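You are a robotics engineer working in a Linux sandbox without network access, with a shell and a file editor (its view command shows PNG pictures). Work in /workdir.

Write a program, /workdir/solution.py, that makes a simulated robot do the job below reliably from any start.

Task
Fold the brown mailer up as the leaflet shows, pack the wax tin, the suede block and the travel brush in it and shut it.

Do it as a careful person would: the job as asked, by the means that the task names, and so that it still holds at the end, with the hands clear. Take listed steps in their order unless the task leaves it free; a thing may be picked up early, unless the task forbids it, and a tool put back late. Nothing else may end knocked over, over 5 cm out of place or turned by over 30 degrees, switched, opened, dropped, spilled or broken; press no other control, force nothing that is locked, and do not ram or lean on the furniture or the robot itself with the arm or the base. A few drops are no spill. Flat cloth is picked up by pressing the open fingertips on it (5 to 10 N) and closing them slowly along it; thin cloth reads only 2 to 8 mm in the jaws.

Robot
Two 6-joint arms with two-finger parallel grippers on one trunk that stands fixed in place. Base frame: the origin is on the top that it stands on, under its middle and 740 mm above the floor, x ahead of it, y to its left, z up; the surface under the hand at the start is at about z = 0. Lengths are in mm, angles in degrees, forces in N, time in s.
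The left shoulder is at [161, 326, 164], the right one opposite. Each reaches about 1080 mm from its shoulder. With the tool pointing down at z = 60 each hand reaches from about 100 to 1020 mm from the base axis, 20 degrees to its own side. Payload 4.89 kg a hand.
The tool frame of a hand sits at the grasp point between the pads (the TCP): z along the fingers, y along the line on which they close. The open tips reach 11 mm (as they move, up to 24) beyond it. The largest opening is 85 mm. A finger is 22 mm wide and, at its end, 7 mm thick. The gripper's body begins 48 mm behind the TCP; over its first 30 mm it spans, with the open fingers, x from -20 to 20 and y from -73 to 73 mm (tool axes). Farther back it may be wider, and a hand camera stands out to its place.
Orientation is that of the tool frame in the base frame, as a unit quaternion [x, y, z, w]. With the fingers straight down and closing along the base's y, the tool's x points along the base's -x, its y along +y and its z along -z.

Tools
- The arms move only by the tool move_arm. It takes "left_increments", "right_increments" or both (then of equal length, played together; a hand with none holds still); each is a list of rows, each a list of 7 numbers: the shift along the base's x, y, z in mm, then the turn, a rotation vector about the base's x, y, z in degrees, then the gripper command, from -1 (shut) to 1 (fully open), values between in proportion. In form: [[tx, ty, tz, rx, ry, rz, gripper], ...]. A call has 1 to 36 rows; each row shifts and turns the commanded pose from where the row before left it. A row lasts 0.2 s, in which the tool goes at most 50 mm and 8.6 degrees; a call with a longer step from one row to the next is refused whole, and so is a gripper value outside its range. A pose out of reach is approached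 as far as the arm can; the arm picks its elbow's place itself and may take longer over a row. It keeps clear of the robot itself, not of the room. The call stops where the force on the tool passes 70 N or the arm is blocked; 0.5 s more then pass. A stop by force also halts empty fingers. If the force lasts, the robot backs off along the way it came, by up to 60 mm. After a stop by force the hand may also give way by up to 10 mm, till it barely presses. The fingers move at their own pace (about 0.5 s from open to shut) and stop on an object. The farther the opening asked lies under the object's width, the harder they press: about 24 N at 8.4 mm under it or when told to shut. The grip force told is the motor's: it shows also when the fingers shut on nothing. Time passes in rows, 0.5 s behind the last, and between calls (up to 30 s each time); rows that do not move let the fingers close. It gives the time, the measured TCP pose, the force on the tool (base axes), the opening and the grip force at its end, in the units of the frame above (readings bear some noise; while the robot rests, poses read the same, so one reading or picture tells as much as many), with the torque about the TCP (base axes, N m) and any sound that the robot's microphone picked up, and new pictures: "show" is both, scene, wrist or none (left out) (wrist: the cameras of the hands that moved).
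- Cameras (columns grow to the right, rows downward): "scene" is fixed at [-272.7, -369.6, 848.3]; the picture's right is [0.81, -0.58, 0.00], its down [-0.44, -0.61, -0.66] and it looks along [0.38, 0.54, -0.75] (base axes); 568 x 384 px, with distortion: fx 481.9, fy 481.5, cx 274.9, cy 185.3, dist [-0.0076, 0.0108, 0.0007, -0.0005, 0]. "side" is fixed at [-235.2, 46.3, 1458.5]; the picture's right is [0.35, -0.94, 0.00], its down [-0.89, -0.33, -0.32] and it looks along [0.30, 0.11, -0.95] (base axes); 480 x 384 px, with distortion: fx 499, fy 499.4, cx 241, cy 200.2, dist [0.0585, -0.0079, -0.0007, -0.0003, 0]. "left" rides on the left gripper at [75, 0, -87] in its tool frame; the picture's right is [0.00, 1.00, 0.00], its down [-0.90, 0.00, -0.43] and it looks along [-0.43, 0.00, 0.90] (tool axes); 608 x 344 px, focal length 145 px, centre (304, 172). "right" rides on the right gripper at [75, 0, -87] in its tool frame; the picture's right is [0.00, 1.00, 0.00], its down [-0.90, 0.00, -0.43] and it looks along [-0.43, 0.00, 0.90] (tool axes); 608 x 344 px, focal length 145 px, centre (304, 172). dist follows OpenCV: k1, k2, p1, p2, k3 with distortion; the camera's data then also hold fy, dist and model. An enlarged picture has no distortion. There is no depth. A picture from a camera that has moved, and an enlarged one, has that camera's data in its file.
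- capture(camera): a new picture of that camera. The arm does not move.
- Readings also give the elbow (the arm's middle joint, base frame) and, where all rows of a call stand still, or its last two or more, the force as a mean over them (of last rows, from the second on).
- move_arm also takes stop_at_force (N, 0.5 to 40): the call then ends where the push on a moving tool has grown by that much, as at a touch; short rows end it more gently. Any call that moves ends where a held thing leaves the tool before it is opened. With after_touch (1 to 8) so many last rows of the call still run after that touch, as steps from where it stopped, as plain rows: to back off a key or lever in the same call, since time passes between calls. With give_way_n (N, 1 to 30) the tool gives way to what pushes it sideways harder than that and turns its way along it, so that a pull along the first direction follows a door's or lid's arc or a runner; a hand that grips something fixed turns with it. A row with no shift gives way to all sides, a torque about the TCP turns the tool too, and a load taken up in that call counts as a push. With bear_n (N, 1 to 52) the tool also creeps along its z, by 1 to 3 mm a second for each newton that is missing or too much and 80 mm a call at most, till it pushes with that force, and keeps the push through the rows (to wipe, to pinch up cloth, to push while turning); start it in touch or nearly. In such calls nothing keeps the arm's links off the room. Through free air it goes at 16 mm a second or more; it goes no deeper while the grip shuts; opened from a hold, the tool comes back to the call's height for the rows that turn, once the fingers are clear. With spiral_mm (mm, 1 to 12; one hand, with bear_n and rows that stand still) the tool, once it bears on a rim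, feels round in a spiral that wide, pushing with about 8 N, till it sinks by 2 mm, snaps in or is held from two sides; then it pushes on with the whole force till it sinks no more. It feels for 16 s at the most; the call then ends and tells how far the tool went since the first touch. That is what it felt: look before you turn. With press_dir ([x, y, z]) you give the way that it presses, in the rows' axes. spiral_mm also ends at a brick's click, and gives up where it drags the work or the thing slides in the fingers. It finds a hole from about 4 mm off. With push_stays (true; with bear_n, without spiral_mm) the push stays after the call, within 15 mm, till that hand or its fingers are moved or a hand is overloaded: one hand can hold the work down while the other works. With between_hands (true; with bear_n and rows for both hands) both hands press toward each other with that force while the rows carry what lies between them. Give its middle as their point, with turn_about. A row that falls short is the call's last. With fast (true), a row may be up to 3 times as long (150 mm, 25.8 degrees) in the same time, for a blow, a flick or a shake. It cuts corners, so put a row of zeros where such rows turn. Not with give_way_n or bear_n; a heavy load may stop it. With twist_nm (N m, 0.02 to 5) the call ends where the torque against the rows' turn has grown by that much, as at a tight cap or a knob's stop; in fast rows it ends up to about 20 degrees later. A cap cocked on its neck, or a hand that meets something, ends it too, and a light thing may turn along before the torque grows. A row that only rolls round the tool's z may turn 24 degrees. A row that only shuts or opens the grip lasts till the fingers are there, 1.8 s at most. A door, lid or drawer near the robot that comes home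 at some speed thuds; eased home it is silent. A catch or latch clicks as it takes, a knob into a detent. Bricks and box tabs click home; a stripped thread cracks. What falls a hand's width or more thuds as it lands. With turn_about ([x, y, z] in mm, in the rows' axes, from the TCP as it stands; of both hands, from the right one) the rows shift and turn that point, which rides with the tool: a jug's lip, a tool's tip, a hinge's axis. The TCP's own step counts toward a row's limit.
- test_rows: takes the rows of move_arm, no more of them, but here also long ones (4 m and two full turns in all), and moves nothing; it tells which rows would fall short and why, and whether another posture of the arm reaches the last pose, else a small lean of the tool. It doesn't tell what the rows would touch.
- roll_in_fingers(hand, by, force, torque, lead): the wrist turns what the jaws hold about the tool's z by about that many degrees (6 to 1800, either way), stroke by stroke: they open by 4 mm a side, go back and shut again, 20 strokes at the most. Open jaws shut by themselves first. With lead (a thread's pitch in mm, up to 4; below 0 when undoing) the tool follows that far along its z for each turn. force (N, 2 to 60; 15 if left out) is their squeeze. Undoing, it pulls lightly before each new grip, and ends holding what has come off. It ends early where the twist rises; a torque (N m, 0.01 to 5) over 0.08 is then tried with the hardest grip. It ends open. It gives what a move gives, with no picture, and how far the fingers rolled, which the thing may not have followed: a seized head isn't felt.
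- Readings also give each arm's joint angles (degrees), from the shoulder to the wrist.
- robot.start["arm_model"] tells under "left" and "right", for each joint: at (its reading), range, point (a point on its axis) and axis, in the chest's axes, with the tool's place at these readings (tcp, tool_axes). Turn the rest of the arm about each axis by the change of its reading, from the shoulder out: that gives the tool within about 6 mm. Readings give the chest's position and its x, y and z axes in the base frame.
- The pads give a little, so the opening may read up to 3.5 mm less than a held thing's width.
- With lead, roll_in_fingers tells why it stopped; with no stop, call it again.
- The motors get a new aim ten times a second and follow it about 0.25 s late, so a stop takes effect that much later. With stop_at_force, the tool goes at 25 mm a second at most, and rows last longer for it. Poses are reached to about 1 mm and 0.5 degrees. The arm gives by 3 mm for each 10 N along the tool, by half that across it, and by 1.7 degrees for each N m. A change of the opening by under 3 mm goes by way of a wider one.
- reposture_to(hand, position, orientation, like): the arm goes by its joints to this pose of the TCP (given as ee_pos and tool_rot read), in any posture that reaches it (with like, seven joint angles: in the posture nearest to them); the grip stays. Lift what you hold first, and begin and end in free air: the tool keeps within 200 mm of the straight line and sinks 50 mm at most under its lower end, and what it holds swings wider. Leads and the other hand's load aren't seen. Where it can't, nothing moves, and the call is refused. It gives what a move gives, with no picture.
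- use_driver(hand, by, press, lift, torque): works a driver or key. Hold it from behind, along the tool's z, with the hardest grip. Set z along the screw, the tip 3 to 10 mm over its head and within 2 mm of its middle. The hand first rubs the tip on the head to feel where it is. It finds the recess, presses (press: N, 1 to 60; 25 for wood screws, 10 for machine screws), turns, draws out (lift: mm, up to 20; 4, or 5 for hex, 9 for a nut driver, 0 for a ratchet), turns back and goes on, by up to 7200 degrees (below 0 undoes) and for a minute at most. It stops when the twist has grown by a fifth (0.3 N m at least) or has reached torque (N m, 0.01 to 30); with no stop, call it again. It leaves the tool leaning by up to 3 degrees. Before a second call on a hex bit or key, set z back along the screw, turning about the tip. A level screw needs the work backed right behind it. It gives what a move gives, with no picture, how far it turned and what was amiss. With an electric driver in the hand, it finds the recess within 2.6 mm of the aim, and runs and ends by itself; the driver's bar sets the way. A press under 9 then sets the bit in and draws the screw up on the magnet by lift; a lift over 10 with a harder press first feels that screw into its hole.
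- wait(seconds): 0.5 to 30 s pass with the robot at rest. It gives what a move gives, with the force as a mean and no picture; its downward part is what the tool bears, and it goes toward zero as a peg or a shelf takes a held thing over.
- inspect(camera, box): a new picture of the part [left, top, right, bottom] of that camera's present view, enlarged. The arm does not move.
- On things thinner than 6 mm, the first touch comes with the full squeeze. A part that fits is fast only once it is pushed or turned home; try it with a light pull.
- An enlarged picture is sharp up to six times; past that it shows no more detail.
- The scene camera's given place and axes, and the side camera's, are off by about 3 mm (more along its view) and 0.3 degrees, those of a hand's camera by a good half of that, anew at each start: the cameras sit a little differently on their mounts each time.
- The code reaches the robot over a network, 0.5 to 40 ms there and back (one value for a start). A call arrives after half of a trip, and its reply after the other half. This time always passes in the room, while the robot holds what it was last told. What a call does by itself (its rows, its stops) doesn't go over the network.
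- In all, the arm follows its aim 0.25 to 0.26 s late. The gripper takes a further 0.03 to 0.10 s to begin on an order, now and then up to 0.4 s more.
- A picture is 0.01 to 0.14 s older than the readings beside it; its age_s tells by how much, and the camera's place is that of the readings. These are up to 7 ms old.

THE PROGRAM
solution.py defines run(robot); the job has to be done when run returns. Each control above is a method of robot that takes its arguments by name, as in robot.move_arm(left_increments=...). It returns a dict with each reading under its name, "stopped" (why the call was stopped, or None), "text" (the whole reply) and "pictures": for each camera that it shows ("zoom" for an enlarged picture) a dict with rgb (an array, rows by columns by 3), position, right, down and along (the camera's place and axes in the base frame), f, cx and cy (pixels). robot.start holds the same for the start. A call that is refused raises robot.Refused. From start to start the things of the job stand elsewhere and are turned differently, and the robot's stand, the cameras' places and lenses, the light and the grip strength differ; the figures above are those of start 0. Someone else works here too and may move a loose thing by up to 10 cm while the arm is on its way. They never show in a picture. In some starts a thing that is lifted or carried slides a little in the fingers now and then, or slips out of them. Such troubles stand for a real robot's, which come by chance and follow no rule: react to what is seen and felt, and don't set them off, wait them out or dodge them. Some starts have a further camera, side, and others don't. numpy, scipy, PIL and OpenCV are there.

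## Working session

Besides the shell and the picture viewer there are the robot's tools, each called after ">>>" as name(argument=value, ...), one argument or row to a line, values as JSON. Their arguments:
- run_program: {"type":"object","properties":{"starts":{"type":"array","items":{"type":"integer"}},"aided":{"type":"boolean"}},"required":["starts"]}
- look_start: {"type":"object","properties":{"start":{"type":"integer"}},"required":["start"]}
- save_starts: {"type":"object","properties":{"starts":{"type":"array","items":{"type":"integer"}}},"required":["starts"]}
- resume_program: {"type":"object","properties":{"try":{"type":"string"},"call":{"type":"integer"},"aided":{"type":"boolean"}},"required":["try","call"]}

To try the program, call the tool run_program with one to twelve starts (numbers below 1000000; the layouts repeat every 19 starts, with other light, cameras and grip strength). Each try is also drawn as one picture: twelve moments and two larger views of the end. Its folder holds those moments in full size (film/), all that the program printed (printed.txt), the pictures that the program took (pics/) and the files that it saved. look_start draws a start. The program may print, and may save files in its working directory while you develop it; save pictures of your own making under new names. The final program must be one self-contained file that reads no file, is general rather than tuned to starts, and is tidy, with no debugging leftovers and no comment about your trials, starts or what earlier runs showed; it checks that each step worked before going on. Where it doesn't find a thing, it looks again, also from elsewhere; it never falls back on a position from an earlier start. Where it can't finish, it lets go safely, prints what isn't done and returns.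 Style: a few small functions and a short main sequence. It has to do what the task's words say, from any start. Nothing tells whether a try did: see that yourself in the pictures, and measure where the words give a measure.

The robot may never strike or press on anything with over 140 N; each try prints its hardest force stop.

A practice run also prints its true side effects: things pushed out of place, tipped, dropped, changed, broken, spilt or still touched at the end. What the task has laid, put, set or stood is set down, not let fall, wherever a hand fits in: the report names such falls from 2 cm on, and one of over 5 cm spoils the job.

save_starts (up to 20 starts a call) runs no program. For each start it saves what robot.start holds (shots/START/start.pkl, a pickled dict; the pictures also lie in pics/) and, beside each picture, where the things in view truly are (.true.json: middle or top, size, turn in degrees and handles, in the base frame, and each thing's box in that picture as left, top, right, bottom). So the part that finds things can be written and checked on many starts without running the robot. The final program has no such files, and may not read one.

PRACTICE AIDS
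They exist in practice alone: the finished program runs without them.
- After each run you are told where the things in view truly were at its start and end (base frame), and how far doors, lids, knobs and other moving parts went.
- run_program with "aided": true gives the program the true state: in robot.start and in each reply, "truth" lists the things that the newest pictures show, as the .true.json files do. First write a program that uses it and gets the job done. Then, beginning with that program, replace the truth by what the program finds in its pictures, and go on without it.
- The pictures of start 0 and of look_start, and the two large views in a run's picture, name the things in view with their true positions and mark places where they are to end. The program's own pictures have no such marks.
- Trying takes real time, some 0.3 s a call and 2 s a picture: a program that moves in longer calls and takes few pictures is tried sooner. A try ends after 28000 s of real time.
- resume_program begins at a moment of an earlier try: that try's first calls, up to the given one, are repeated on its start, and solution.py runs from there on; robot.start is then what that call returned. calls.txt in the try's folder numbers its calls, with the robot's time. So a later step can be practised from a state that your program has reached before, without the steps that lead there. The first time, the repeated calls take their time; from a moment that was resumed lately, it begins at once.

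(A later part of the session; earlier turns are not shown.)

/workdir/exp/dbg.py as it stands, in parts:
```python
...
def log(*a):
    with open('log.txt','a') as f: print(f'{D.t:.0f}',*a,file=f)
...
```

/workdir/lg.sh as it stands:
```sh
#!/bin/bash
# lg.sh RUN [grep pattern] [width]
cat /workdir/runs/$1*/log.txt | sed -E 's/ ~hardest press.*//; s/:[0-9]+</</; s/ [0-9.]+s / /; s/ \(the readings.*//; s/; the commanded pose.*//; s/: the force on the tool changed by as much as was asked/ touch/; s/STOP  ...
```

>>> run_program(
  starts=[7,8,36,9,11,12,15,0],
  aided=true,
)

```text
start 7: the program ran to its end; ended at 692 s after 344 calls; force stops 0; side effects: none; picture: runs/035_start7/film.png
truly, at the start (base frame, mm): brown mailer middle [145.0, 49.0, 1.0], turned -99.0 degrees; wax tin middle [158.0, -215.0, 9.0], turned 175.0 degrees; brown mailer inside top [149.0, 48.0, 2.0], turned -99.0 degrees; suede block middle [83.0, 279.0, 8.0], turned 0.0 degrees; travel brush middle [4.0, -167.0, 11.0], turned 9.0 degrees; mailer leaflet middle [500.0, 378.0, 133.0], turned -103.0 degrees; brown mailer tuck flap middle [375.0, 12.0, 1.0], turned to -0.0 degrees (shut 90.0, open 0.0); brown mailer right lid wing middle [286.0, -75.0, 1.0], turned to 0.0 degrees (shut 90.0, open 0.0); brown mailer lid middle [301.0, 24.0, 1.0], turned to -0.0 degrees (shut 90.0, open 0.0); brown mailer left lid wing middle [318.0, 123.0, 1.0], turned to 0.0 degrees (shut 90.0, open 0.0); brown mailer right back ear middle [205.0, -66.0, 1.0], turned to 0.0 degrees (shut 90.0, open 0.0); brown mailer back wall middle [224.0, 36.0, 1.0], turned to -0.0 degrees (shut 90.0, open 0.0)
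truly, at the end (base frame, mm): brown mailer middle [246.0, -18.0, 1.0], turned -87.0 degrees; wax tin middle [236.0, -49.0, 11.0], turned -125.0 degrees; brown mailer inside top [250.0, -18.0, 2.0], turned -87.0 degrees; travel brush middle [249.0, 12.0, 13.0], turned 4.0 degrees; brown mailer right wall top middle [250.0, -102.0, 63.0], turned to 81.7 degrees (shut 90.0, open 0.0); brown mailer left wall top middle [242.0, 66.0, 63.0], turned to 83.2 degrees (shut 90.0, open 0.0); brown mailer right back ear middle [277.0, -100.0, 30.0], turned to 89.4 degrees (shut 90.0, open 0.0); brown mailer right lid wing middle [250.0, -95.0, 38.0], turned to 92.2 degrees (shut 90.0, open 0.0); brown mailer right outer wall middle [251.0, -104.0, 32.0], turned to 89.6 degrees (shut 90.0, open 0.0); brown mailer right inner wall middle [250.0, -99.0, 33.0], turned to 97.5 degrees (shut 90.0, open 0.0); brown mailer left back ear middle [269.0, 67.0, 30.0], turned to 89.4 degrees (shut 90.0, open 0.0); brown mailer right front ear middle [223.0, -103.0, 31.0], turned to 89.4 degrees (shut 90.0, open 0.0); brown mailer left lid wing middle [243.0, 58.0, 38.0], turned to 92.5 degrees (shut 90.0, open 0.0); brown mailer left outer wall middle [242.0, 68.0, 32.0], turned to 89.6 degrees (shut 90.0, open 0.0); brown mailer lid middle [246.0, -18.0, 61.0], turned to 91.2 degrees (shut 90.0, open 0.0); brown mailer left inner wall middle [242.0, 63.0, 33.0], turned to 96.1 degrees (shut 90.0, open 0.0)
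truly, parts that move: brown mailer tuck flap turns from 90 (shut) to 0 (open) degrees: -0 at the start, -0 to 107.5 on the way, 88.4 at the end; brown mailer right lid wing turns from 90 (shut) to 0 (open) degrees: 0 at the start, 0 to 172 on the way, 92.2 at the end; brown mailer lid turns from 90 (shut) to 0 (open) degrees: -0 at the start, -73.3 to 91.3 on the way, 91.2 at the end; brown mailer left lid wing turns from 90 (shut) to 0 (open) degrees: 0 at the start, 0 to 172 on the way, 92.5 at the end; brown mailer right back ear turns from 90 (shut) to 0 (open) degrees: 0 at the start, -24.1 to 146.2 on the way, 89.4 at the end; brown mailer back wall turns from 90 (shut) to 0 (open) degrees: -0 at the start, -0.1 to 148 on the way, 91.2 at the end; brown mailer left back ear turns from 90 (shut) to 0 (open) degrees: 0 at the start, -24.1 to 145 on the way, 89.4 at the end; brown mailer left outer wall turns from 90 (shut) to 0 (open) degrees: -0 at the start, -0 to 90.4 on the way, 89.6 at the end
Not finished: the lid crease stands at 82 instead of 90 degrees

start 8: the program ran to its end; ended at 803 s after 444 calls; force stops 0; side effects: none; picture: runs/035_start8/film.png
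truly, at the start (base frame, mm): brown mailer middle [98.0, -184.0, 1.0], turned -65.0 degrees; wax tin middle [194.0, -340.0, 11.0], turned -7.0 degrees; brown mailer inside top [101.0, -182.0, 2.0], turned -65.0 degrees; suede block middle [241.0, 96.0, 8.0], turned 160.0 degrees; travel brush middle [357.0, -335.0, 11.0], turned 175.0 degrees; mailer leaflet middle [521.0, 217.0, 133.0], turned -77.0 degrees; brown mailer tuck flap middle [310.0, -87.0, 1.0], turned to -0.0 degrees (shut 90.0, open 0.0); brown mailer lid middle [241.0, -118.0, 1.0], turned to -0.0 degrees (shut 90.0, open 0.0); brown mailer right lid wing middle [284.0, -209.0, 1.0], turned to 0.0 degrees (shut 90.0, open 0.0); brown mailer left lid wing middle [200.0, -26.0, 1.0], turned to 0.0 degrees (shut 90.0, open 0.0); brown mailer back wall middle [170.0, -151.0, 1.0], turned to 0.0 degrees (shut 90.0, open 0.0); brown mailer right back ear middle [212.0, -246.0, 1.0], turned to 0.0 degrees (shut 90.0, open 0.0); brown mailer left back ear middle [125.0, -56.0, 1.0], turned to 0.0 degrees (shut 90.0, open 0.0); brown mailer right inner wall middle [174.0, -350.0, 1.0], turned to 0.0 degrees (shut 90.0, open 0.0)
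truly, at the end (base frame, mm): brown mailer middle [238.0, -24.0, 1.0], turned -86.0 degrees; wax tin middle [221.0, -58.0, 11.0], turned 105.0 degrees; suede block middle [271.0, -40.0, 10.0], turned -86.0 degrees; travel brush middle [240.0, 2.0, 13.0], turned -174.0 degrees; brown mailer right wall top middle [244.0, -107.0, 63.0], turned to 83.7 degrees (shut 90.0, open 0.0); brown mailer left wall top middle [232.0, 60.0, 63.0], turned to 84.6 degrees (shut 90.0, open 0.0); brown mailer right lid wing middle [244.0, -100.0, 38.0], turned to 92.7 degrees (shut 90.0, open 0.0); brown mailer right outer wall middle [244.0, -109.0, 32.0], turned to 89.6 degrees (shut 90.0, open 0.0); brown mailer right inner wall middle [244.0, -104.0, 33.0], turned to 95.6 degrees (shut 90.0, open 0.0); brown mailer left back ear middle [259.0, 62.0, 30.0], turned to 89.4 degrees (shut 90.0, open 0.0); brown mailer lid middle [238.0, -24.0, 61.0], turned to 91.4 degrees (shut 90.0, open 0.0); brown mailer left lid wing middle [234.0, 53.0, 38.0], turned to 93.0 degrees (shut 90.0, open 0.0); brown mailer left outer wall middle [232.0, 62.0, 32.0], turned to 89.6 degrees (shut 90.0, open 0.0); brown mailer left inner wall middle [233.0, 57.0, 33.0], turned to 94.7 degrees (shut 90.0, open 0.0); mailer leaflet middle [521.0, 217.0, 133.0], turned -77.0 degrees; brown mailer back wall middle [286.0, -20.0, 32.0], turned to 91.0 degrees (shut 90.0, open 0.0)
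truly, parts that move: brown mailer tuck flap turns from 90 (shut) to 0 (open) degrees: -0 at the start, -0.2 to 111.2 on the way, 88.1 at the end; brown mailer lid turns from 90 (shut) to 0 (open) degrees: -0 at the start, -74.7 to 91.5 on the way, 91.4 at the end; brown mailer right lid wing turns from 90 (shut) to 0 (open) degrees: 0 at the start, 0 to 172 on the way, 92.7 at the end; brown mailer left lid wing turns from 90 (shut) to 0 (open) degrees: 0 at the start, 0 to 172 on the way, 93 at the end; brown mailer back wall turns from 90 (shut) to 0 (open) degrees: 0 at the start, -0.1 to 147.8 on the way, 91 at the end; brown mailer right back ear turns from 90 (shut) to 0 (open) degrees: 0 at the start, -23.8 to 144.4 on the way, 89.4 at the end; brown mailer left back ear turns from 90 (shut) to 0 (open) degrees: 0 at the start, -23.8 to 148.6 on the way, 89.4 at the end; brown mailer right inner wall turns from 90 (shut) to 0 (open) degrees: 0 at the start, -0.3 to 125.7 on the way, 95.6 at the end
The mailer is folded, packed and shut.

start 36: the program ran to its end; ended at 591 s after 317 calls; force stops 1, the hardest at 70 N; side effects: none; picture: runs/035_start36/film.png
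truly, at the start (base frame, mm): brown mailer middle [170.0, -51.0, 1.0], turned -98.0 degrees; wax tin middle [170.0, -331.0, 9.0], turned -122.0 degrees; brown mailer inside top [174.0, -51.0, 2.0], turned -98.0 degrees; suede block middle [19.0, 195.0, 8.0], turned 42.0 degrees; travel brush middle [317.0, -308.0, 11.0], turned 89.0 degrees; brown mailer tuck flap middle [401.0, -85.0, 1.0], turned to -0.0 degrees (shut 90.0, open 0.0); brown mailer lid middle [326.0, -74.0, 1.0], turned to -0.0 degrees (shut 90.0, open 0.0); brown mailer left lid wing middle [342.0, 25.0, 1.0], turned to 0.0 degrees (shut 90.0, open 0.0); brown mailer back wall middle [249.0, -63.0, 1.0], turned to -0.0 degrees (shut 90.0, open 0.0); brown mailer right lid wing middle [312.0, -173.0, 1.0], turned to 0.0 degrees (shut 90.0, open 0.0); brown mailer left back ear middle [262.0, 41.0, 1.0], turned to 0.0 degrees (shut 90.0, open 0.0); brown mailer right back ear middle [232.0, -166.0, 1.0], turned to 0.0 degrees (shut 90.0, open 0.0); brown mailer left outer wall middle [187.0, 65.0, 1.0], turned to -0.0 degrees (shut 90.0, open 0.0); brown mailer left wall top middle [192.0, 98.0, 1.0], turned to -0.0 degrees (shut 90.0, open 0.0); brown mailer right outer wall middle [153.0, -167.0, 1.0], turned to -0.0 degrees (shut 90.0, open 0.0); brown mailer left inner wall middle [197.0, 130.0, 1.0], turned to -0.0 degrees (shut 90.0, open 0.0)
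truly, at the end (base frame, mm): brown mailer middle [246.0, 2.0, 1.0], turned -88.0 degrees; wax tin middle [231.0, -31.0, 11.0], turned -3.0 degrees; brown mailer inside top [250.0, 3.0, 2.0], turned -88.0 degrees; suede block middle [277.0, -10.0, 10.0], turned -85.0 degrees; travel brush middle [246.0, 30.0, 13.0], turned 7.0 degrees; brown mailer left lid wing middle [281.0, 103.0, 111.0], turned to 18.6 degrees (shut 90.0, open 0.0); brown mailer right lid wing middle [272.0, -73.0, 110.0], turned to 92.6 degrees (shut 90.0, open 0.0); brown mailer tuck flap middle [276.0, 4.0, 181.0], turned to 31.3 degrees (shut 90.0, open 0.0); brown mailer lid middle [292.0, 4.0, 110.0], turned to 0.1 degrees (shut 90.0, open 0.0); brown mailer right wall top middle [249.0, -81.0, 63.0], turned to 81.7 degrees (shut 90.0, open 0.0); brown mailer left wall top middle [243.0, 86.0, 63.0], turned to 82.5 degrees (shut 90.0, open 0.0); brown mailer left back ear middle [269.0, 87.0, 30.0], turned to 89.4 degrees (shut 90.0, open 0.0); brown mailer right back ear middle [276.0, -80.0, 30.0], turned to 89.4 degrees (shut 90.0, open 0.0); brown mailer right outer wall middle [249.0, -83.0, 32.0], turned to 89.6 degrees (shut 90.0, open 0.0); brown mailer left outer wall middle [243.0, 88.0, 32.0], turned to 89.6 degrees (shut 90.0, open 0.0); brown mailer right inner wall middle [249.0, -78.0, 33.0], turned to 97.6 degrees (shut 90.0, open 0.0)
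truly, parts that move: brown mailer tuck flap turns from 90 (shut) to 0 (open) degrees: -0 at the start, -0 to 58.3 on the way, 31.3 at the end; brown mailer lid turns from 90 (shut) to 0 (open) degrees: -0 at the start, -79.1 to 12.9 on the way, 0.1 at the end; brown mailer left lid wing turns from 90 (shut) to 0 (open) degrees: 0 at the start, 0 to 18.7 on the way, 18.6 at the end; brown mailer back wall turns from 90 (shut) to 0 (open) degrees: -0 at the start, -0.1 to 153.6 on the way, 91.2 at the end; brown mailer right lid wing turns from 90 (shut) to 0 (open) degrees: 0 at the start, 0 to 172 on the way, 92.6 at the end; brown mailer left back ear turns from 90 (shut) to 0 (open) degrees: 0 at the start, -42.7 to 148.9 on the way, 89.4 at the end; brown mailer right back ear turns from 90 (shut) to 0 (open) degrees: 0 at the start, -42.7 to 151 on the way, 89.4 at the end; brown mailer left outer wall turns from 90 (shut) to 0 (open) degrees: -0 at the start, -0 to 90.4 on the way, 89.6 at the end
Not finished: the left wing crease stands at 19 instead of 92 degrees

start 9: the program ran to its end; ended at 482 s after 276 calls; force stops 0; side effects: none; picture: runs/035_start9/film.png
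truly, at the start (base frame, mm): brown mailer middle [154.0, -21.0, 1.0], turned -60.0 degrees; wax tin middle [171.0, -174.0, 11.0], turned 70.0 degrees; brown mailer inside top [157.0, -19.0, 2.0], turned -60.0 degrees; suede block middle [160.0, 335.0, 8.0], turned -14.0 degrees; travel brush middle [172.0, -293.0, 11.0], turned 63.0 degrees; brown mailer tuck flap middle [355.0, 97.0, 1.0], turned to -0.0 degrees (shut 90.0, open 0.0); brown mailer right lid wing middle [341.0, -27.0, 1.0], turned to 0.0 degrees (shut 90.0, open 0.0); brown mailer right inner wall middle [247.0, -179.0, 1.0], turned to 0.0 degrees (shut 90.0, open 0.0); mailer leaflet middle [487.0, 422.0, 133.0], turned -104.0 degrees; brown mailer lid middle [290.0, 59.0, 1.0], turned to -0.0 degrees (shut 90.0, open 0.0); brown mailer right wall top middle [230.0, -150.0, 1.0], turned to 0.0 degrees (shut 90.0, open 0.0); brown mailer right back ear middle [274.0, -72.0, 1.0], turned to 0.0 degrees (shut 90.0, open 0.0); brown mailer right outer wall middle [213.0, -122.0, 1.0], turned to -0.0 degrees (shut 90.0, open 0.0)
truly, at the end (base frame, mm): brown mailer middle [294.0, -26.0, 1.0], turned -119.0 degrees; wax tin middle [277.0, -35.0, 11.0], turned 131.0 degrees; brown mailer inside top [298.0, -28.0, 2.0], turned -119.0 degrees; suede block middle [160.0, 335.0, 8.0], turned -14.0 degrees; travel brush middle [440.0, -230.0, 11.0], turned -90.0 degrees; brown mailer right lid wing middle [326.0, -158.0, 96.0], turned to 0.3 degrees (shut 90.0, open 0.0); brown mailer tuck flap middle [404.0, -86.0, 157.0], turned to 44.8 degrees (shut 90.0, open 0.0); brown mailer lid middle [374.0, -70.0, 96.0], turned to -38.1 degrees (shut 90.0, open 0.0); brown mailer right wall top middle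 [254.0, -100.0, 63.0], turned to 85.4 degrees (shut 90.0, open 0.0); brown mailer right back ear middle [282.0, -115.0, 33.0], turned to 89.4 degrees (shut 90.0, open 0.0); brown mailer left front ear middle [276.0, 87.0, 29.0], turned to -68.7 degrees (shut 90.0, open 0.0); brown mailer right outer wall middle [253.0, -102.0, 32.0], turned to 89.5 degrees (shut 90.0, open 0.0); brown mailer right inner wall middle [256.0, -97.0, 33.0], turned to 93.9 degrees (shut 90.0, open 0.0); brown mailer right front ear middle [228.0, -85.0, 32.0], turned to 89.4 degrees (shut 90.0, open 0.0); brown mailer back wall middle [341.0, -52.0, 32.0], turned to 82.5 degrees (shut 90.0, open 0.0); brown mailer left wall top middle [335.0, 47.0, 63.0], turned to 86.1 degrees (shut 90.0, open 0.0)
truly, parts that move: brown mailer tuck flap turns from 90 (shut) to 0 (open) degrees: -0 at the start, -0 to 63.1 on the way, 44.8 at the end; brown mailer right lid wing turns from 90 (shut) to 0 (open) degrees: 0 at the start, 0 to 0.4 on the way, 0.3 at the end; brown mailer right inner wall turns from 90 (shut) to 0 (open) degrees: 0 at the start, -0.2 to 125.1 on the way, 93.9 at the end; brown mailer lid turns from 90 (shut) to 0 (open) degrees: -0 at the start, -76.3 to 4.3 on the way, -38.1 at the end; brown mailer right wall top turns from 90 (shut) to 0 (open) degrees: 0 at the start, -0.3 to 88.2 on the way, 85.4 at the end; brown mailer right back ear turns from 90 (shut) to 0 (open) degrees: 0 at the start, -27.7 to 150.6 on the way, 89.4 at the end; brown mailer right outer wall turns from 90 (shut) to 0 (open) degrees: -0 at the start, -0.1 to 90.4 on the way, 89.5 at the end; brown mailer left lid wing turns from 90 (shut) to 0 (open) degrees: 0 at the start, 0 to 0.3 on the way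, 0.2 at the end
Not finished: the suede block could not be moved

start 11: the program ran to its end; ended at 718 s after 370 calls; force stops 0; side effects: none; picture: runs/035_start11/film.png
truly, at the start (base frame, mm): brown mailer middle [222.0, -91.0, 1.0], turned 87.0 degrees; wax tin middle [122.0, 287.0, 9.0], turned 106.0 degrees; brown mailer inside top [218.0, -90.0, 2.0], turned 87.0 degrees; suede block middle [248.0, -439.0, 8.0], turned 70.0 degrees; travel brush middle [22.0, 124.0, 11.0], turned 173.0 degrees; brown mailer right front ear middle [305.0, 10.0, 1.0], turned to -0.0 degrees (shut 90.0, open 0.0); brown mailer front wall middle [301.0, -94.0, 1.0], turned to -0.0 degrees (shut 90.0, open 0.0); brown mailer right wall top middle [230.0, 60.0, 1.0], turned to -0.0 degrees (shut 90.0, open 0.0); brown mailer right outer wall middle [228.0, 26.0, 1.0], turned to -0.0 degrees (shut 90.0, open 0.0); brown mailer right inner wall middle [231.0, 92.0, 1.0], turned to -0.0 degrees (shut 90.0, open 0.0); brown mailer left front ear middle [295.0, -199.0, 1.0], turned to -0.0 degrees (shut 90.0, open 0.0)
truly, at the end (base frame, mm): brown mailer middle [245.0, -15.0, 1.0], turned -89.0 degrees; wax tin middle [228.0, -48.0, 11.0], turned -66.0 degrees; brown mailer inside top [249.0, -15.0, 2.0], turned -89.0 degrees; suede block middle [274.0, -26.0, 10.0], turned 93.0 degrees; travel brush middle [247.0, 18.0, 13.0], turned 4.0 degrees; brown mailer left wall top middle [244.0, 69.0, 63.0], turned to 84.6 degrees (shut 90.0, open 0.0); brown mailer right wall top middle [247.0, -98.0, 63.0], turned to 83.1 degrees (shut 90.0, open 0.0); brown mailer left back ear middle [271.0, 69.0, 30.0], turned to 89.4 degrees (shut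 90.0, open 0.0); brown mailer right back ear middle [274.0, -98.0, 30.0], turned to 89.4 degrees (shut 90.0, open 0.0); brown mailer left lid wing middle [244.0, 61.0, 39.0], turned to 93.1 degrees (shut 90.0, open 0.0); brown mailer right lid wing middle [247.0, -91.0, 39.0], turned to 92.7 degrees (shut 90.0, open 0.0); brown mailer left outer wall middle [244.0, 71.0, 32.0], turned to 89.6 degrees (shut 90.0, open 0.0); brown mailer right outer wall middle [247.0, -101.0, 32.0], turned to 89.6 degrees (shut 90.0, open 0.0); brown mailer left inner wall middle [244.0, 66.0, 33.0], turned to 94.7 degrees (shut 90.0, open 0.0); brown mailer right inner wall middle [247.0, -96.0, 33.0], turned to 96.2 degrees (shut 90.0, open 0.0); brown mailer left front ear middle [216.0, 68.0, 30.0], turned to 89.4 degrees (shut 90.0, open 0.0)
truly, parts that move: brown mailer right front ear turns from 90 (shut) to 0 (open) degrees: -0 at the start, -35.4 to 95.3 on the way, 89.4 at the end; brown mailer front wall turns from 90 (shut) to 0 (open) degrees: -0 at the start, -0 to 152.3 on the way, 89.9 at the end; brown mailer right wall top turns from 90 (shut) to 0 (open) degrees: -0 at the start, -0 to 87.6 on the way, 83.1 at the end; brown mailer right outer wall turns from 90 (shut) to 0 (open) degrees: -0 at the start, -0 to 90.4 on the way, 89.6 at the end; brown mailer right inner wall turns from 90 (shut) to 0 (open) degrees: -0 at the start, -0.1 to 125.9 on the way, 96.2 at the end; brown mailer left front ear turns from 90 (shut) to 0 (open) degrees: -0 at the start, -35.4 to 91 on the way, 89.4 at the end; brown mailer left outer wall turns from 90 (shut) to 0 (open) degrees: -0 at the start, -0 to 90.4 on the way, 89.6 at the end; brown mailer left wall top turns from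 90 (shut) to 0 (open) degrees: -0 at the start, -0 to 88 on the way, 84.6 at the end
The mailer is folded, packed and shut.

start 12: the program ran to its end; ended at 796 s after 397 calls; force stops 0; side effects: none; picture: runs/035_start12/film.png
truly, at the start (base frame, mm): brown mailer middle [184.0, 44.0, 1.0], turned -92.0 degrees; wax tin middle [62.0, -213.0, 9.0], turned 104.0 degrees; brown mailer inside top [188.0, 43.0, 2.0], turned -92.0 degrees; suede block middle [199.0, 245.0, 10.0], turned 164.0 degrees; travel brush middle [187.0, -145.0, 13.0], turned 49.0 degrees; mailer leaflet middle [445.0, 458.0, 133.0], turned -94.0 degrees; brown mailer left lid wing middle [345.0, 139.0, 1.0], turned to 0.0 degrees (shut 90.0, open 0.0); brown mailer tuck flap middle [417.0, 36.0, 1.0], turned to -0.0 degrees (shut 90.0, open 0.0); brown mailer right lid wing middle [339.0, -62.0, 1.0], turned to 0.0 degrees (shut 90.0, open 0.0); brown mailer lid middle [342.0, 38.0, 1.0], turned to -0.0 degrees (shut 90.0, open 0.0); brown mailer left back ear middle [265.0, 145.0, 1.0], turned to 0.0 degrees (shut 90.0, open 0.0)
truly, at the end (base frame, mm): brown mailer middle [245.0, -19.0, 1.0], turned -88.0 degrees; wax tin middle [232.0, -54.0, 11.0], turned -157.0 degrees; brown mailer inside top [249.0, -18.0, 2.0], turned -88.0 degrees; suede block middle [277.0, -36.0, 10.0], turned 90.0 degrees; travel brush middle [249.0, 7.0, 13.0], turned 2.0 degrees; brown mailer left wall top middle [243.0, 65.0, 63.0], turned to 84.6 degrees (shut 90.0, open 0.0); brown mailer right wall top middle [248.0, -102.0, 64.0], turned to 78.2 degrees (shut 90.0, open 0.0); brown mailer left back ear middle [269.0, 66.0, 30.0], turned to 89.4 degrees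 (shut 90.0, open 0.0); brown mailer left lid wing middle [243.0, 58.0, 38.0], turned to 92.5 degrees (shut 90.0, open 0.0); brown mailer right back ear middle [275.0, -101.0, 30.0], turned to 89.4 degrees (shut 90.0, open 0.0); brown mailer left outer wall middle [243.0, 67.0, 32.0], turned to 89.6 degrees (shut 90.0, open 0.0); brown mailer left inner wall middle [243.0, 62.0, 33.0], turned to 94.7 degrees (shut 90.0, open 0.0); brown mailer right lid wing middle [248.0, -95.0, 38.0], turned to 91.9 degrees (shut 90.0, open 0.0); brown mailer right outer wall middle [248.0, -104.0, 32.0], turned to 89.7 degrees (shut 90.0, open 0.0); brown mailer right inner wall middle [248.0, -99.0, 34.0], turned to 101.0 degrees (shut 90.0, open 0.0); brown mailer left front ear middle [215.0, 64.0, 31.0], turned to 89.4 degrees (shut 90.0, open 0.0)
truly, parts that move: brown mailer left lid wing turns from 90 (shut) to 0 (open) degrees: 0 at the start, 0 to 172 on the way, 92.5 at the end; brown mailer tuck flap turns from 90 (shut) to 0 (open) degrees: -0 at the start, -0 to 112.5 on the way, 88.4 at the end; brown mailer right lid wing turns from 90 (shut) to 0 (open) degrees: 0 at the start, 0 to 172 on the way, 91.9 at the end; brown mailer lid turns from 90 (shut) to 0 (open) degrees: -0 at the start, -76.9 to 91.3 on the way, 91.2 at the end; brown mailer left back ear turns from 90 (shut) to 0 (open) degrees: 0 at the start, -27.7 to 149.7 on the way, 89.4 at the end; brown mailer left outer wall turns from 90 (shut) to 0 (open) degrees: -0 at the start, -0 to 90.4 on the way, 89.6 at the end; brown mailer right back ear turns from 90 (shut) to 0 (open) degrees: 0 at the start, -27.7 to 145.4 on the way, 89.4 at the end; brown mailer left wall top turns from 90 (shut) to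 0 (open) degrees: -0 at the start, -0.2 to 88.1 on the way, 84.6 at the end
The mailer is folded, packed and shut.

start 15: the program ran to its end; ended at 794 s after 407 calls; force stops 1, the hardest at 70 N; side effects: none; picture: runs/035_start15/film.png
truly, at the start (base frame, mm): brown mailer middle [102.0, -136.0, 1.0], turned 89.0 degrees; wax tin middle [225.0, 109.0, 9.0], turned -31.0 degrees; brown mailer inside top [98.0, -136.0, 2.0], turned 89.0 degrees; suede block middle [264.0, -401.0, 8.0], turned -141.0 degrees; travel brush middle [34.0, 151.0, 11.0], turned -175.0 degrees; brown mailer right front ear middle [181.0, -32.0, 1.0], turned to -0.0 degrees (shut 90.0, open 0.0); brown mailer front wall middle [181.0, -137.0, 1.0], turned to 0.0 degrees (shut 90.0, open 0.0); brown mailer left front ear middle [179.0, -241.0, 1.0], turned to -0.0 degrees (shut 90.0, open 0.0)
truly, at the end (base frame, mm): brown mailer middle [243.0, -11.0, 1.0], turned -91.0 degrees; wax tin middle [229.0, -43.0, 11.0], turned 158.0 degrees; brown mailer inside top [247.0, -11.0, 2.0], turned -91.0 degrees; suede block middle [272.0, -27.0, 10.0], turned -91.0 degrees; travel brush middle [248.0, 17.0, 13.0], turned -1.0 degrees; brown mailer left wall top middle [244.0, 73.0, 63.0], turned to 88.9 degrees (shut 90.0, open 0.0); brown mailer right wall top middle [241.0, -95.0, 63.0], turned to 83.5 degrees (shut 90.0, open 0.0); brown mailer left back ear middle [271.0, 72.0, 30.0], turned to 89.4 degrees (shut 90.0, open 0.0); brown mailer right back ear middle [268.0, -95.0, 30.0], turned to 89.4 degrees (shut 90.0, open 0.0); brown mailer left lid wing middle [245.0, 65.0, 39.0], turned to 92.6 degrees (shut 90.0, open 0.0); brown mailer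 right lid wing middle [242.0, -88.0, 39.0], turned to 92.3 degrees (shut 90.0, open 0.0); brown mailer left outer wall middle [244.0, 75.0, 32.0], turned to 89.6 degrees (shut 90.0, open 0.0); brown mailer left inner wall middle [244.0, 70.0, 33.0], turned to 90.4 degrees (shut 90.0, open 0.0); brown mailer right outer wall middle [241.0, -97.0, 32.0], turned to 89.6 degrees (shut 90.0, open 0.0); brown mailer right inner wall middle [241.0, -92.0, 33.0], turned to 95.8 degrees (shut 90.0, open 0.0); brown mailer left front ear middle [216.0, 73.0, 31.0], turned to 89.4 degrees (shut 90.0, open 0.0)
truly, parts that move: brown mailer right front ear turns from 90 (shut) to 0 (open) degrees: -0 at the start, -31.2 to 94.9 on the way, 89.4 at the end; brown mailer front wall turns from 90 (shut) to 0 (open) degrees: 0 at the start, 0 to 151.3 on the way, 89.2 at the end; brown mailer left front ear turns from 90 (shut) to 0 (open) degrees: -0 at the start, -31.2 to 91.4 on the way, 89.4 at the end; brown mailer left outer wall turns from 90 (shut) to 0 (open) degrees: -0 at the start, -0 to 90.4 on the way, 89.6 at the end; brown mailer right inner wall turns from 90 (shut) to 0 (open) degrees: -0 at the start, -0 to 125.5 on the way, 95.8 at the end; brown mailer right outer wall turns from 90 (shut) to 0 (open) degrees: -0 at the start, -0 to 90.4 on the way, 89.6 at the end; brown mailer left wall top turns from 90 (shut) to 0 (open) degrees: -0 at the start, -0 to 92.4 on the way, 88.9 at the end; brown mailer right wall top turns from 90 (shut) to 0 (open) degrees: -0 at the start, -0 to 89.5 on the way, 83.5 at the end
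The mailer is folded, packed and shut.

start 0: the program ran to its end; ended at 717 s after 376 calls; force stops 0; side effects: none; picture: runs/035_start0/film.png
truly, at the start (base frame, mm): brown mailer middle [52.0, 166.0, 1.0], turned -126.0 degrees; wax tin middle [133.0, -148.0, 9.0], turned -144.0 degrees; brown mailer inside top [55.0, 164.0, 2.0], turned -126.0 degrees; suede block middle [291.0, 280.0, 8.0], turned -93.0 degrees; travel brush middle [379.0, -31.0, 11.0], turned 124.0 degrees; mailer leaflet middle [517.0, 552.0, 133.0], turned -87.0 degrees; brown mailer tuck flap middle [240.0, 29.0, 1.0], turned to -0.0 degrees (shut 90.0, open 0.0); brown mailer left lid wing middle [239.0, 154.0, 1.0], turned to 0.0 degrees (shut 90.0, open 0.0); brown mailer lid middle [179.0, 73.0, 1.0], turned to -0.0 degrees (shut 90.0, open 0.0); brown mailer left back ear middle [176.0, 205.0, 1.0], turned to 0.0 degrees (shut 90.0, open 0.0); brown mailer right lid wing middle [120.0, -8.0, 1.0], turned to 0.0 degrees (shut 90.0, open 0.0); brown mailer back wall middle [116.0, 119.0, 1.0], turned to -0.0 degrees (shut 90.0, open 0.0)
truly, at the end (base frame, mm): brown mailer middle [258.0, -14.0, 1.0], turned -90.0 degrees; wax tin middle [246.0, -37.0, 11.0], turned 40.0 degrees; brown mailer inside top [262.0, -14.0, 2.0], turned -90.0 degrees; travel brush middle [262.0, 17.0, 13.0], turned 2.0 degrees; brown mailer right wall top middle [258.0, -98.0, 64.0], turned to 79.1 degrees (shut 90.0, open 0.0); brown mailer left wall top middle [258.0, 69.0, 63.0], turned to 83.7 degrees (shut 90.0, open 0.0); brown mailer right lid wing middle [259.0, -91.0, 38.0], turned to 92.5 degrees (shut 90.0, open 0.0); brown mailer right outer wall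 middle [258.0, -100.0, 32.0], turned to 89.6 degrees (shut 90.0, open 0.0); brown mailer right inner wall middle [258.0, -95.0, 34.0], turned to 100.1 degrees (shut 90.0, open 0.0); brown mailer left back ear middle [285.0, 69.0, 30.0], turned to 89.4 degrees (shut 90.0, open 0.0); brown mailer left lid wing middle [259.0, 62.0, 38.0], turned to 93.5 degrees (shut 90.0, open 0.0); brown mailer left outer wall middle [258.0, 72.0, 32.0], turned to 89.6 degrees (shut 90.0, open 0.0); brown mailer left inner wall middle [258.0, 67.0, 33.0], turned to 95.6 degrees (shut 90.0, open 0.0); brown mailer right front ear middle [230.0, -98.0, 31.0], turned to 89.4 degrees (shut 90.0, open 0.0); brown mailer lid middle [258.0, -14.0, 61.0], turned to 91.3 degrees (shut 90.0, open 0.0); brown mailer left front ear middle [231.0, 69.0, 31.0], turned to 89.4 degrees (shut 90.0, open 0.0)
truly, parts that move: brown mailer tuck flap turns from 90 (shut) to 0 (open) degrees: -0 at the start, -0 to 110.8 on the way, 88.3 at the end; brown mailer left lid wing turns from 90 (shut) to 0 (open) degrees: 0 at the start, 0 to 172 on the way, 93.5 at the end; brown mailer lid turns from 90 (shut) to 0 (open) degrees: -0 at the start, -73.9 to 91.3 on the way, 91.3 at the end; brown mailer left back ear turns from 90 (shut) to 0 (open) degrees: 0 at the start, -26.3 to 145.2 on the way, 89.4 at the end; brown mailer right lid wing turns from 90 (shut) to 0 (open) degrees: 0 at the start, 0 to 172 on the way, 92.5 at the end; brown mailer back wall turns from 90 (shut) to 0 (open) degrees: -0 at the start, -0.1 to 148.7 on the way, 91.2 at the end; brown mailer left outer wall turns from 90 (shut) to 0 (open) degrees: -0 at the start, -0 to 90.4 on the way, 89.6 at the end; brown mailer left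 wall top turns from 90 (shut) to 0 (open) degrees: -0 at the start, -0 to 88.1 on the way, 83.7 at the end
The mailer is folded, packed and shut.
```

```bash
cd /workdir; for s in 7 8 11 12 15 0; do echo == $s; ./lg.sh 035_start$s/ '^[0-9]+ (SEE fold(<|_side)|FAILED|CRASH|END)|STOP.*(left the|passed|block)' 150 2>/dev/null | head -0; done; cat > sm.py <<'E'
import sys,re,glob
# compact summary: sequence of steps with counts, troubles
for a in sys.argv[1:]:
  for d in sorted(glob.glob('/workdir/runs/'+a)):
    out=[];last=None
    for l in open(d+'/log.txt'):
        t=l.split()[0]
        if ' SEE fold<' in l or ' SEE fold_side' in l:
            b=re.findall(r'(\w+)=(-?\d+)(?:\((-?\d+)\))?',l); out.append(f"{t}:"+','.join(f"{k}{v}"+(f"({w})" if w and abs(int(v)-int(w))>4 else '') for k,v,w in b[:2 if b[0][0] in('front','Rfe','Lfe','back') else 1]))
        elif ' FAILED' in l: out.append(f"{t}:FAIL[{l.split('FAILED')[1].strip()[:90]}]")
        elif 'left the tool' in l: out.append(f'{t}:SLIP')
        elif 'catch_edge' in l and last!='c': out.append('c')
        elif 'press_tabs' in l and last!='t': out.append('TABS')
        elif ' SEARCH' in l and 'survey' not in l: out.append(f'{t}:SEARCH')
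        elif 'CRASH' in l: out.append('CRASH')
        last='c' if 'catch_edge' in l or (last=='c' and 'bear<' in l) else 't' if 'press_tabs' in l else None
    print(d.split('/')[-1],' '.join(out))
E
python3 sm.py '035*'
```

```text
== 7
== 8
== 11
== 12
== 15
== 0
035_start0 c c c c 400:SLIP 409:SEARCH 458:FAIL[set_down:1050<handle something is in the way of the suede block] 477:SEARCH
035_start11 24:SLIP 40:SEARCH c c c c
035_start12 40:FAIL[set_down:1050<handle something is in the way of the suede block] 66:SEARCH c c c 337:SLIP c c 386:SLIP 436:SLIP
035_start15 c 84:FAIL[catch_edge:748<lift_flap stopped in row 3 (right hand): the force on the tool passed its l] c c c c c
035_start36 c c c c 323:FAIL[roll_side:955<fold_side stopped in row 3 (right hand): the force on the tool passed its li] 589:FAIL[fold:1311<close_box the left wing crease stands at 19 instead of 92 degrees]
035_start7 c c c 355:SLIP c 690:FAIL[fold:1311<close_box the lid crease stands at 82 instead of 90 degrees]
035_start8 c c c c c 136:FAIL[lift_flap:762<grab_flap the tuck flap would not lift] c c c c c 213:FAIL[lift_flap:762<grab_flap the tuck flap would not lift] c c c c 490:Rw110 TABS c
035_start9 c c c c c c 442:FAIL[pick:1014<handle stopped in row 23 (left hand): the arm was blocked (arm near the robot's ] 446:FAIL[pick:1014<handle out of reach] 451:FAIL[pick:1014<handle out of reach] 457:FAIL[pick:1021<handle out of reach] 465:FAIL[pick:1014<handle out of reach] 468:FAIL[pick:1014<handle out of reach] 471:FAIL[pick:1014<handle out of reach] 474:FAIL[pick:1014<handle out of reach] 476:FAIL[pick:1014<handle out of reach] 479:FAIL[pick:1014<handle out of reach] 481:FAIL[handle:1066<pack the suede block could not be moved]
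```

```bash
cd /workdir; sed -i "s/for l in open(d+'\/log.txt'):/for l in open(d+'\/log.txt'):\n        l=re.sub(r':\\\\d+<','<',l)/" sm.py; python3 sm.py '035*' | sed -E 's/FAIL\[[^]]*\]/FAIL/g'
```

```text
035_start0 c 168:back81,lid-37 c 202:front93,Lfe-25 241:Rfe90(96),Rbe90 275:Lfe90,Lbe90 296:front92,back81 c 335:Rw88 c 376:Lw118 385:Lw91 400:SLIP 409:SEARCH 458:FAIL 477:SEARCH 530:back88,lid-13 553:back83,lid14(0) 557:back82,lid16(0) 580:back86,lid-5 599:back91,lid40 620:tuck64 649:back97,lid75 654:back91,lid81(91) 689:back90,lid81 693:back91,lid83(91) 713:lid82 717:lid82(91)
035_start11 24:SLIP 40:SEARCH c c 224:back82,lid-39 249:front89,Lfe-16 288:Lbe-48(-12) 322:Lfe90,Lbe90 343:front88,back84 c 382:Rw90 c 421:Lw89 606:back84,lid-5 629:back86,lid-6 647:back89,lid39 668:tuck61 697:back90,lid95 718:lid96
035_start12 40:FAIL 66:SEARCH c 174:back79,lid-36 c 208:front92,Lfe-24 246:Rfe90,Rbe90 281:Lfe90,Lbe90 301:front90,back83 c 337:SLIP 342:Rw89 c c 386:SLIP 391:Lw92 436:SLIP 573:back86,lid-12 596:back85,lid7(-1) 600:back87,lid5(-1) 623:back85,lid9(-1) 628:back88,lid4(-1) 650:back88,lid-8 669:back89,lid38 690:tuck69 701:tuck64 736:back99,lid74 740:back91,lid81(91) 776:back91,lid82 796:lid83
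035_start15 c 84:FAIL c c 250:back83,lid-44 275:front89,Lfe-14 314:Rfe90(95),Rbe90 348:Lfe90,Lbe90 369:front88,back86 c 407:Rw91 c c 455:Lw106 466:Lw89 678:back86,lid-15 701:back88,lid-12 719:back87,lid38 740:tuck56 769:back90,lid81 773:back89,lid84 794:lid82
035_start36 c 122:back83,lid-42 c 155:front92,Lfe-22 193:Rfe90(96),Rbe90 227:Lfe90,Lbe90 248:front91,back85 c 285:Rw89 c 323:FAIL 332:Lw90 452:back69,lid34(-2) 456:back67,lid37(-2) 480:back70,lid34(-0) 484:back72,lid31(-0) 507:back82,lid5(-10) 531:back90,lid2 535:back87,lid7(0) 558:back86,lid9(0) 562:back85,lid10(0) 584:back88,lid6(0) 589:back88,lid5(0) 589:FAIL
035_start7 c 193:back81,lid-38 c 227:front92,Lfe-22 265:Rfe90(95),Rbe90 300:Lfe90,Lbe90 320:front91,back82 c 355:SLIP 362:Rw97 c 400:Lw114 410:Lw90 529:back86,lid-9 552:back87,lid-6 571:back89,lid39 592:tuck60 621:back98,lid73 625:back92,lid80(91) 660:back91,lid79 665:back90,lid82(91) 685:lid82 690:lid82(91) 690:FAIL
035_start8 c c c c c 136:FAIL c c c c c 213:FAIL c c 319:back81,lid-38 c 354:front91,Lfe-20 394:front87(72),Lbe-48(-10) 428:Lfe90,Lbe90 448:front90,back82 c 490:Rw110 TABS 500:Rw89 c 539:Lw91 641:back86,lid-11 664:back86,lid-11 682:back89,lid39 703:tuck64 733:back99,lid73 738:back93,lid80(90) 773:back91,lid81 778:back90,lid83(91) 799:lid82 803:lid83(91)
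035_start9 c c 167:back83,lid-43(-38) c c 210:front94,Lfe-32 249:Rfe90(95),Rbe90 292:front102(90),Lfe90(-70) 312:front91,back82 c 353:Lfe90(-68),Rw118 363:Lfe90(-68),Rw89 c 404:Lw86 442:FAIL 446:FAIL 451:FAIL 457:FAIL 465:FAIL 468:FAIL 471:FAIL 474:FAIL 476:FAIL 479:FAIL 481:FAIL
```

View /workdir/runs/035_start0/film.png

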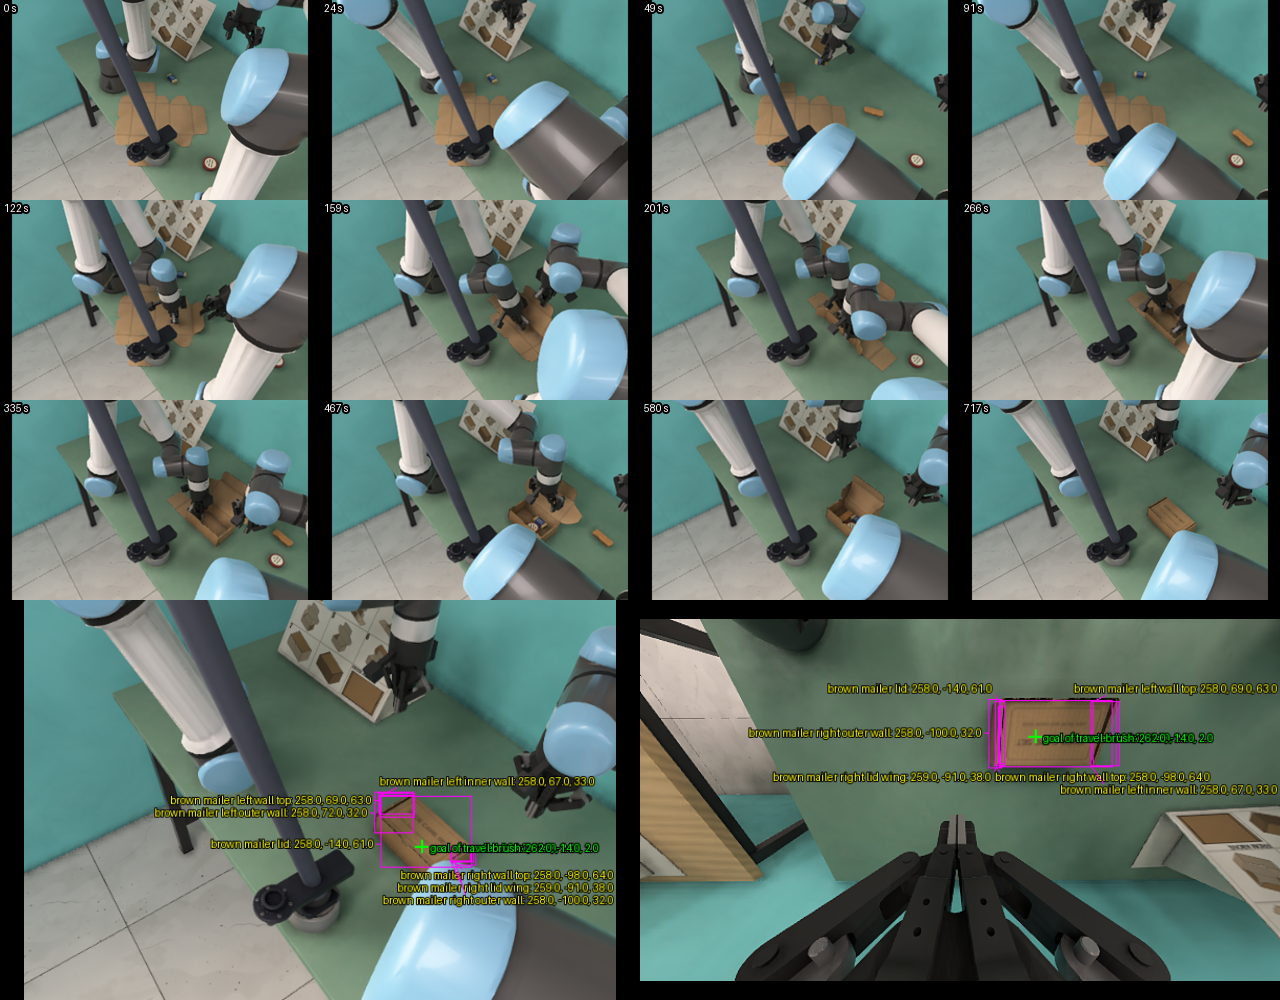

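```bash
cd /workdir; for s in 0 12 15; do echo == $s; ./lg.sh 035_start$s 'roll_side|push_till|press_tabs|SEE fold_side|SEE fold<fold_tray.*[RL]w=' 150 | sed -E 's/<(fold_side|roll_side|press_tabs|fold_tray)//; s/ ~heard[^c]*click.*/ CLICK/'; done | cut -c1-135
```

```text
== 0
317   c165 roll_side lF[-7 -3 30] R[233 28 85]
318   c166 hold_floor L[123 -8 86] R[233 28 85]
319   c167 hold_floor L[-59 2 87]
323   c170 roll_side lF[-4 -1 21] R[229 27 8]
329   c171 roll_side lF[-2 1 22] R[83 27 26] rF[-5 -4 3] o5.7
330   c172 roll_side lF[-2 0 20] R[84 28 16] e[0.4 -1.1 5.4] rF[-4 0 13] o6.3
331   c173 push_till_click lF[-1 0 21] R[84 28 14] e[0.5 -1.5 8. ] rF[-3 1 21] o6.3
332   c174 push_till_click lF[-2 0 20] R[84 27 13] e[0.4 -1.8 10.4] rF[-1 -3 32] o6.3
332   c175 push_till_click lF[-1 0 20] R[84 27 13] e[0.5 -2.1 12.5] rF[-2 0 39] o6.3 CLICK
335   c176 roll_side lF[-3 1 20] R[133 -2 130] e[2.6 -1.5 0.2] o20.2
335 SEE fold p177 [249 -18 -86] 231/245 err[ 0.2 -1.4 -0.1] Rw=88 Rr=85(86) Ri=94(94)
358   c194 roll_side L[-232 28 86] rF[5 -5 29]
359   c195 hold_floor L[-232 28 85] R[-121 -8 86]
360   c196 hold_floor R[59 0 85]
365   c200 roll_side L[-228 26 7] rF[-1 -4 26]
371   c201 roll_side L[-82 28 28] e[1.3 -1.5 3.6] lF[4 -3 2] o6.6 rF[1 -2 26]
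372   c202 roll_side L[-82 28 17] e[1.1 -0.8 5.8] lF[1 -3 11] o7.0 rF[1 -2 25]
373   c203 push_till_click L[-82 28 14] e[1. -1.2 8.2] lF[1 -3 17] o7.0 rF[2 -1 26]
373   c204 push_till_click L[-82 28 14] e[1.1 -1.3 10.7] lF[-1 -3 27] o7.0 rF[1 -2 26] CLICK
376   c205 roll_side L[-132 -2 131] o20.4 rF[2 -1 26]
376 SEE fold p206 [249 -17 -87] 201/241 err[-0.3 -1.9 -0.1] Lw=118 Lr=85(86) Li=94(93)
385 SEE fold p212 [249 -17 -87] 398/481 err[-1.7 -2.3 -0.5] Lw=91 Lr=85(86) Li=94
== 12
322   c165 roll_side lF[-6 -4 29] R[233 29 84]
324   c166 hold_floor L[125 -10 88] e[1.5 -0.9 2.5] R[233 29 84]
325   c167 hold_floor L[-57 0 87] e[3.1 -0.1 1.7]
330   c171 roll_side lF[-4 -5 24] R[229 29 7]
336   c172 roll_side lF[-2 -4 27] R[83 28 27] e[-0.5 -0.7 3.2] rF[-2 -4 5] o6.2
337   c173 roll_side lF[0 0 3] R[83 29 18] e[-0.4 -0.3 7.1] o7.1 STOP row 3 (right hand): the held thing left the tool
338   c174 roll_side L[-41 2 4] e[0.5 2.3 10. ] lF[-4 2 29] R[83 29 16] e[-0.2 -0.3 4.8] rF[2 -4 16] o7.1
338   c175 push_till_click lF[-3 2 28] R[83 28 15] e[-0.4 -0.8 8.8] rF[3 -6 28] o7.1
339   c176 push_till_click lF[-5 2 29] R[83 28 14] e[-0.4 -1. 10.6] rF[4 -2 33] o7.1
340   c177 push_till_click lF[-4 2 28] R[83 28 13] e[-0.3 -1.2 12.8] rF[3 -4 42] o7.1 CLICK
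342   c178 roll_side lF[-3 2 29] R[130 0 130] o20.4
342 SEE fold p179 [243 -17 -88] 228/245 err[ 1.2 -1.   0.1] Rw=89 Rr=85(86) Ri=94(93)
373   c202 roll_side L[-232 29 84] rF[6 -3 27]
374   c203 hold_floor L[-232 29 84] R[-120 -10 85]
376   c204 hold_floor R[58 0 85]
379   c207 roll_side L[-229 28 6] rF[-1 -2 25]
385   c208 roll_side L[-83 29 25] lF[7 -3 3] o6.3 rF[-1 -2 26]
386   c209 roll_side L[-83 29 18] e[0.5 -0. 7.1] o6.3 rF[0 1 2] STOP row 3 (left hand): the held thing left the tool
387   c210 roll_side L[-83 29 16] e[0.7 -0.2 4.8] lF[2 3 14] o6.3 R[42 0 4] e[0.3 0.1 8.1] rF[3 0 23]
389   c211 push_till_click L[-83 29 14] e[0.4 -0.4 7.9] lF[0 -3 20] o6.7 rF[2 1 23] CLICK
391   c212 roll_side L[-129 0 129] o20.2 rF[2 1 24]
391 SEE fold p213 [244 -17 -88] 235/252 err[ 0.  -0.2 -0.2] Lw=92 Lr=85(87) Li=94(93)
== 15
389   c214 roll_side lF[-5 -6 32] R[234 30 85]
390   c215 hold_floor L[123 -8 85] R[234 30 84]
392   c216 hold_floor L[-61 0 86]
396   c219 roll_side lF[-1 -1 22] R[229 30 7]
402   c220 roll_side lF[-1 1 22] R[84 29 27] rF[-1 -5 7] o6.5
403   c221 roll_side lF[-1 0 21] R[84 30 16] e[0.6 0.6 5.3] rF[-4 -8 17] o7.2
404   c222 push_till_click lF[0 2 21] R[84 29 14] e[0.7 0.3 8.4] rF[-3 0 21] o7.7 CLICK
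407   c223 roll_side lF[-2 0 22] R[133 3 130] e[3.1 3. -0.3] o20.4
407 SEE fold p224 [241 -10 -89] 248/264 err[-0.6 -1.5 -0.8] Rw=91(90) Rr=85(87) Ri=94
438   c247 roll_side L[-230 29 84] rF[7 -5 28]
439   c248 hold_floor L[-230 29 84] R[-122 -7 84]
441   c249 hold_floor R[58 0 81] e[-2.2 -0.4 -3.5]
444   c252 roll_side L[-225 29 5] e[2.8 1.3 -0.5] rF[-1 -6 24]
451   c253 roll_side L[-81 29 25] lF[0 -2 6] o6.5 rF[2 -1 22]
452   c254 roll_side L[-81 29 15] e[1.9 0.5 4.4] lF[-1 -3 15] o6.5 rF[2 -1 23]
453   c255 push_till_click L[-81 29 14] e[2. 0.1 8.2] lF[2 -6 27] o6.7 rF[2 -1 22] CLICK
455   c256 roll_side L[-127 2 131] e[2.9 2. 0.6] o20.4 rF[2 -1 23]
455 SEE fold p257 [243 -11 -89] 235/274 err[-0.4 -3.8 -0.1] Lw=106 Lr=85(91) Li=94
466 SEE fold p263 [244 -11 -89] 392/481 err[-1.  -1.6 -0.6] Lw=89(90) Lr=85(91) Li=94
```

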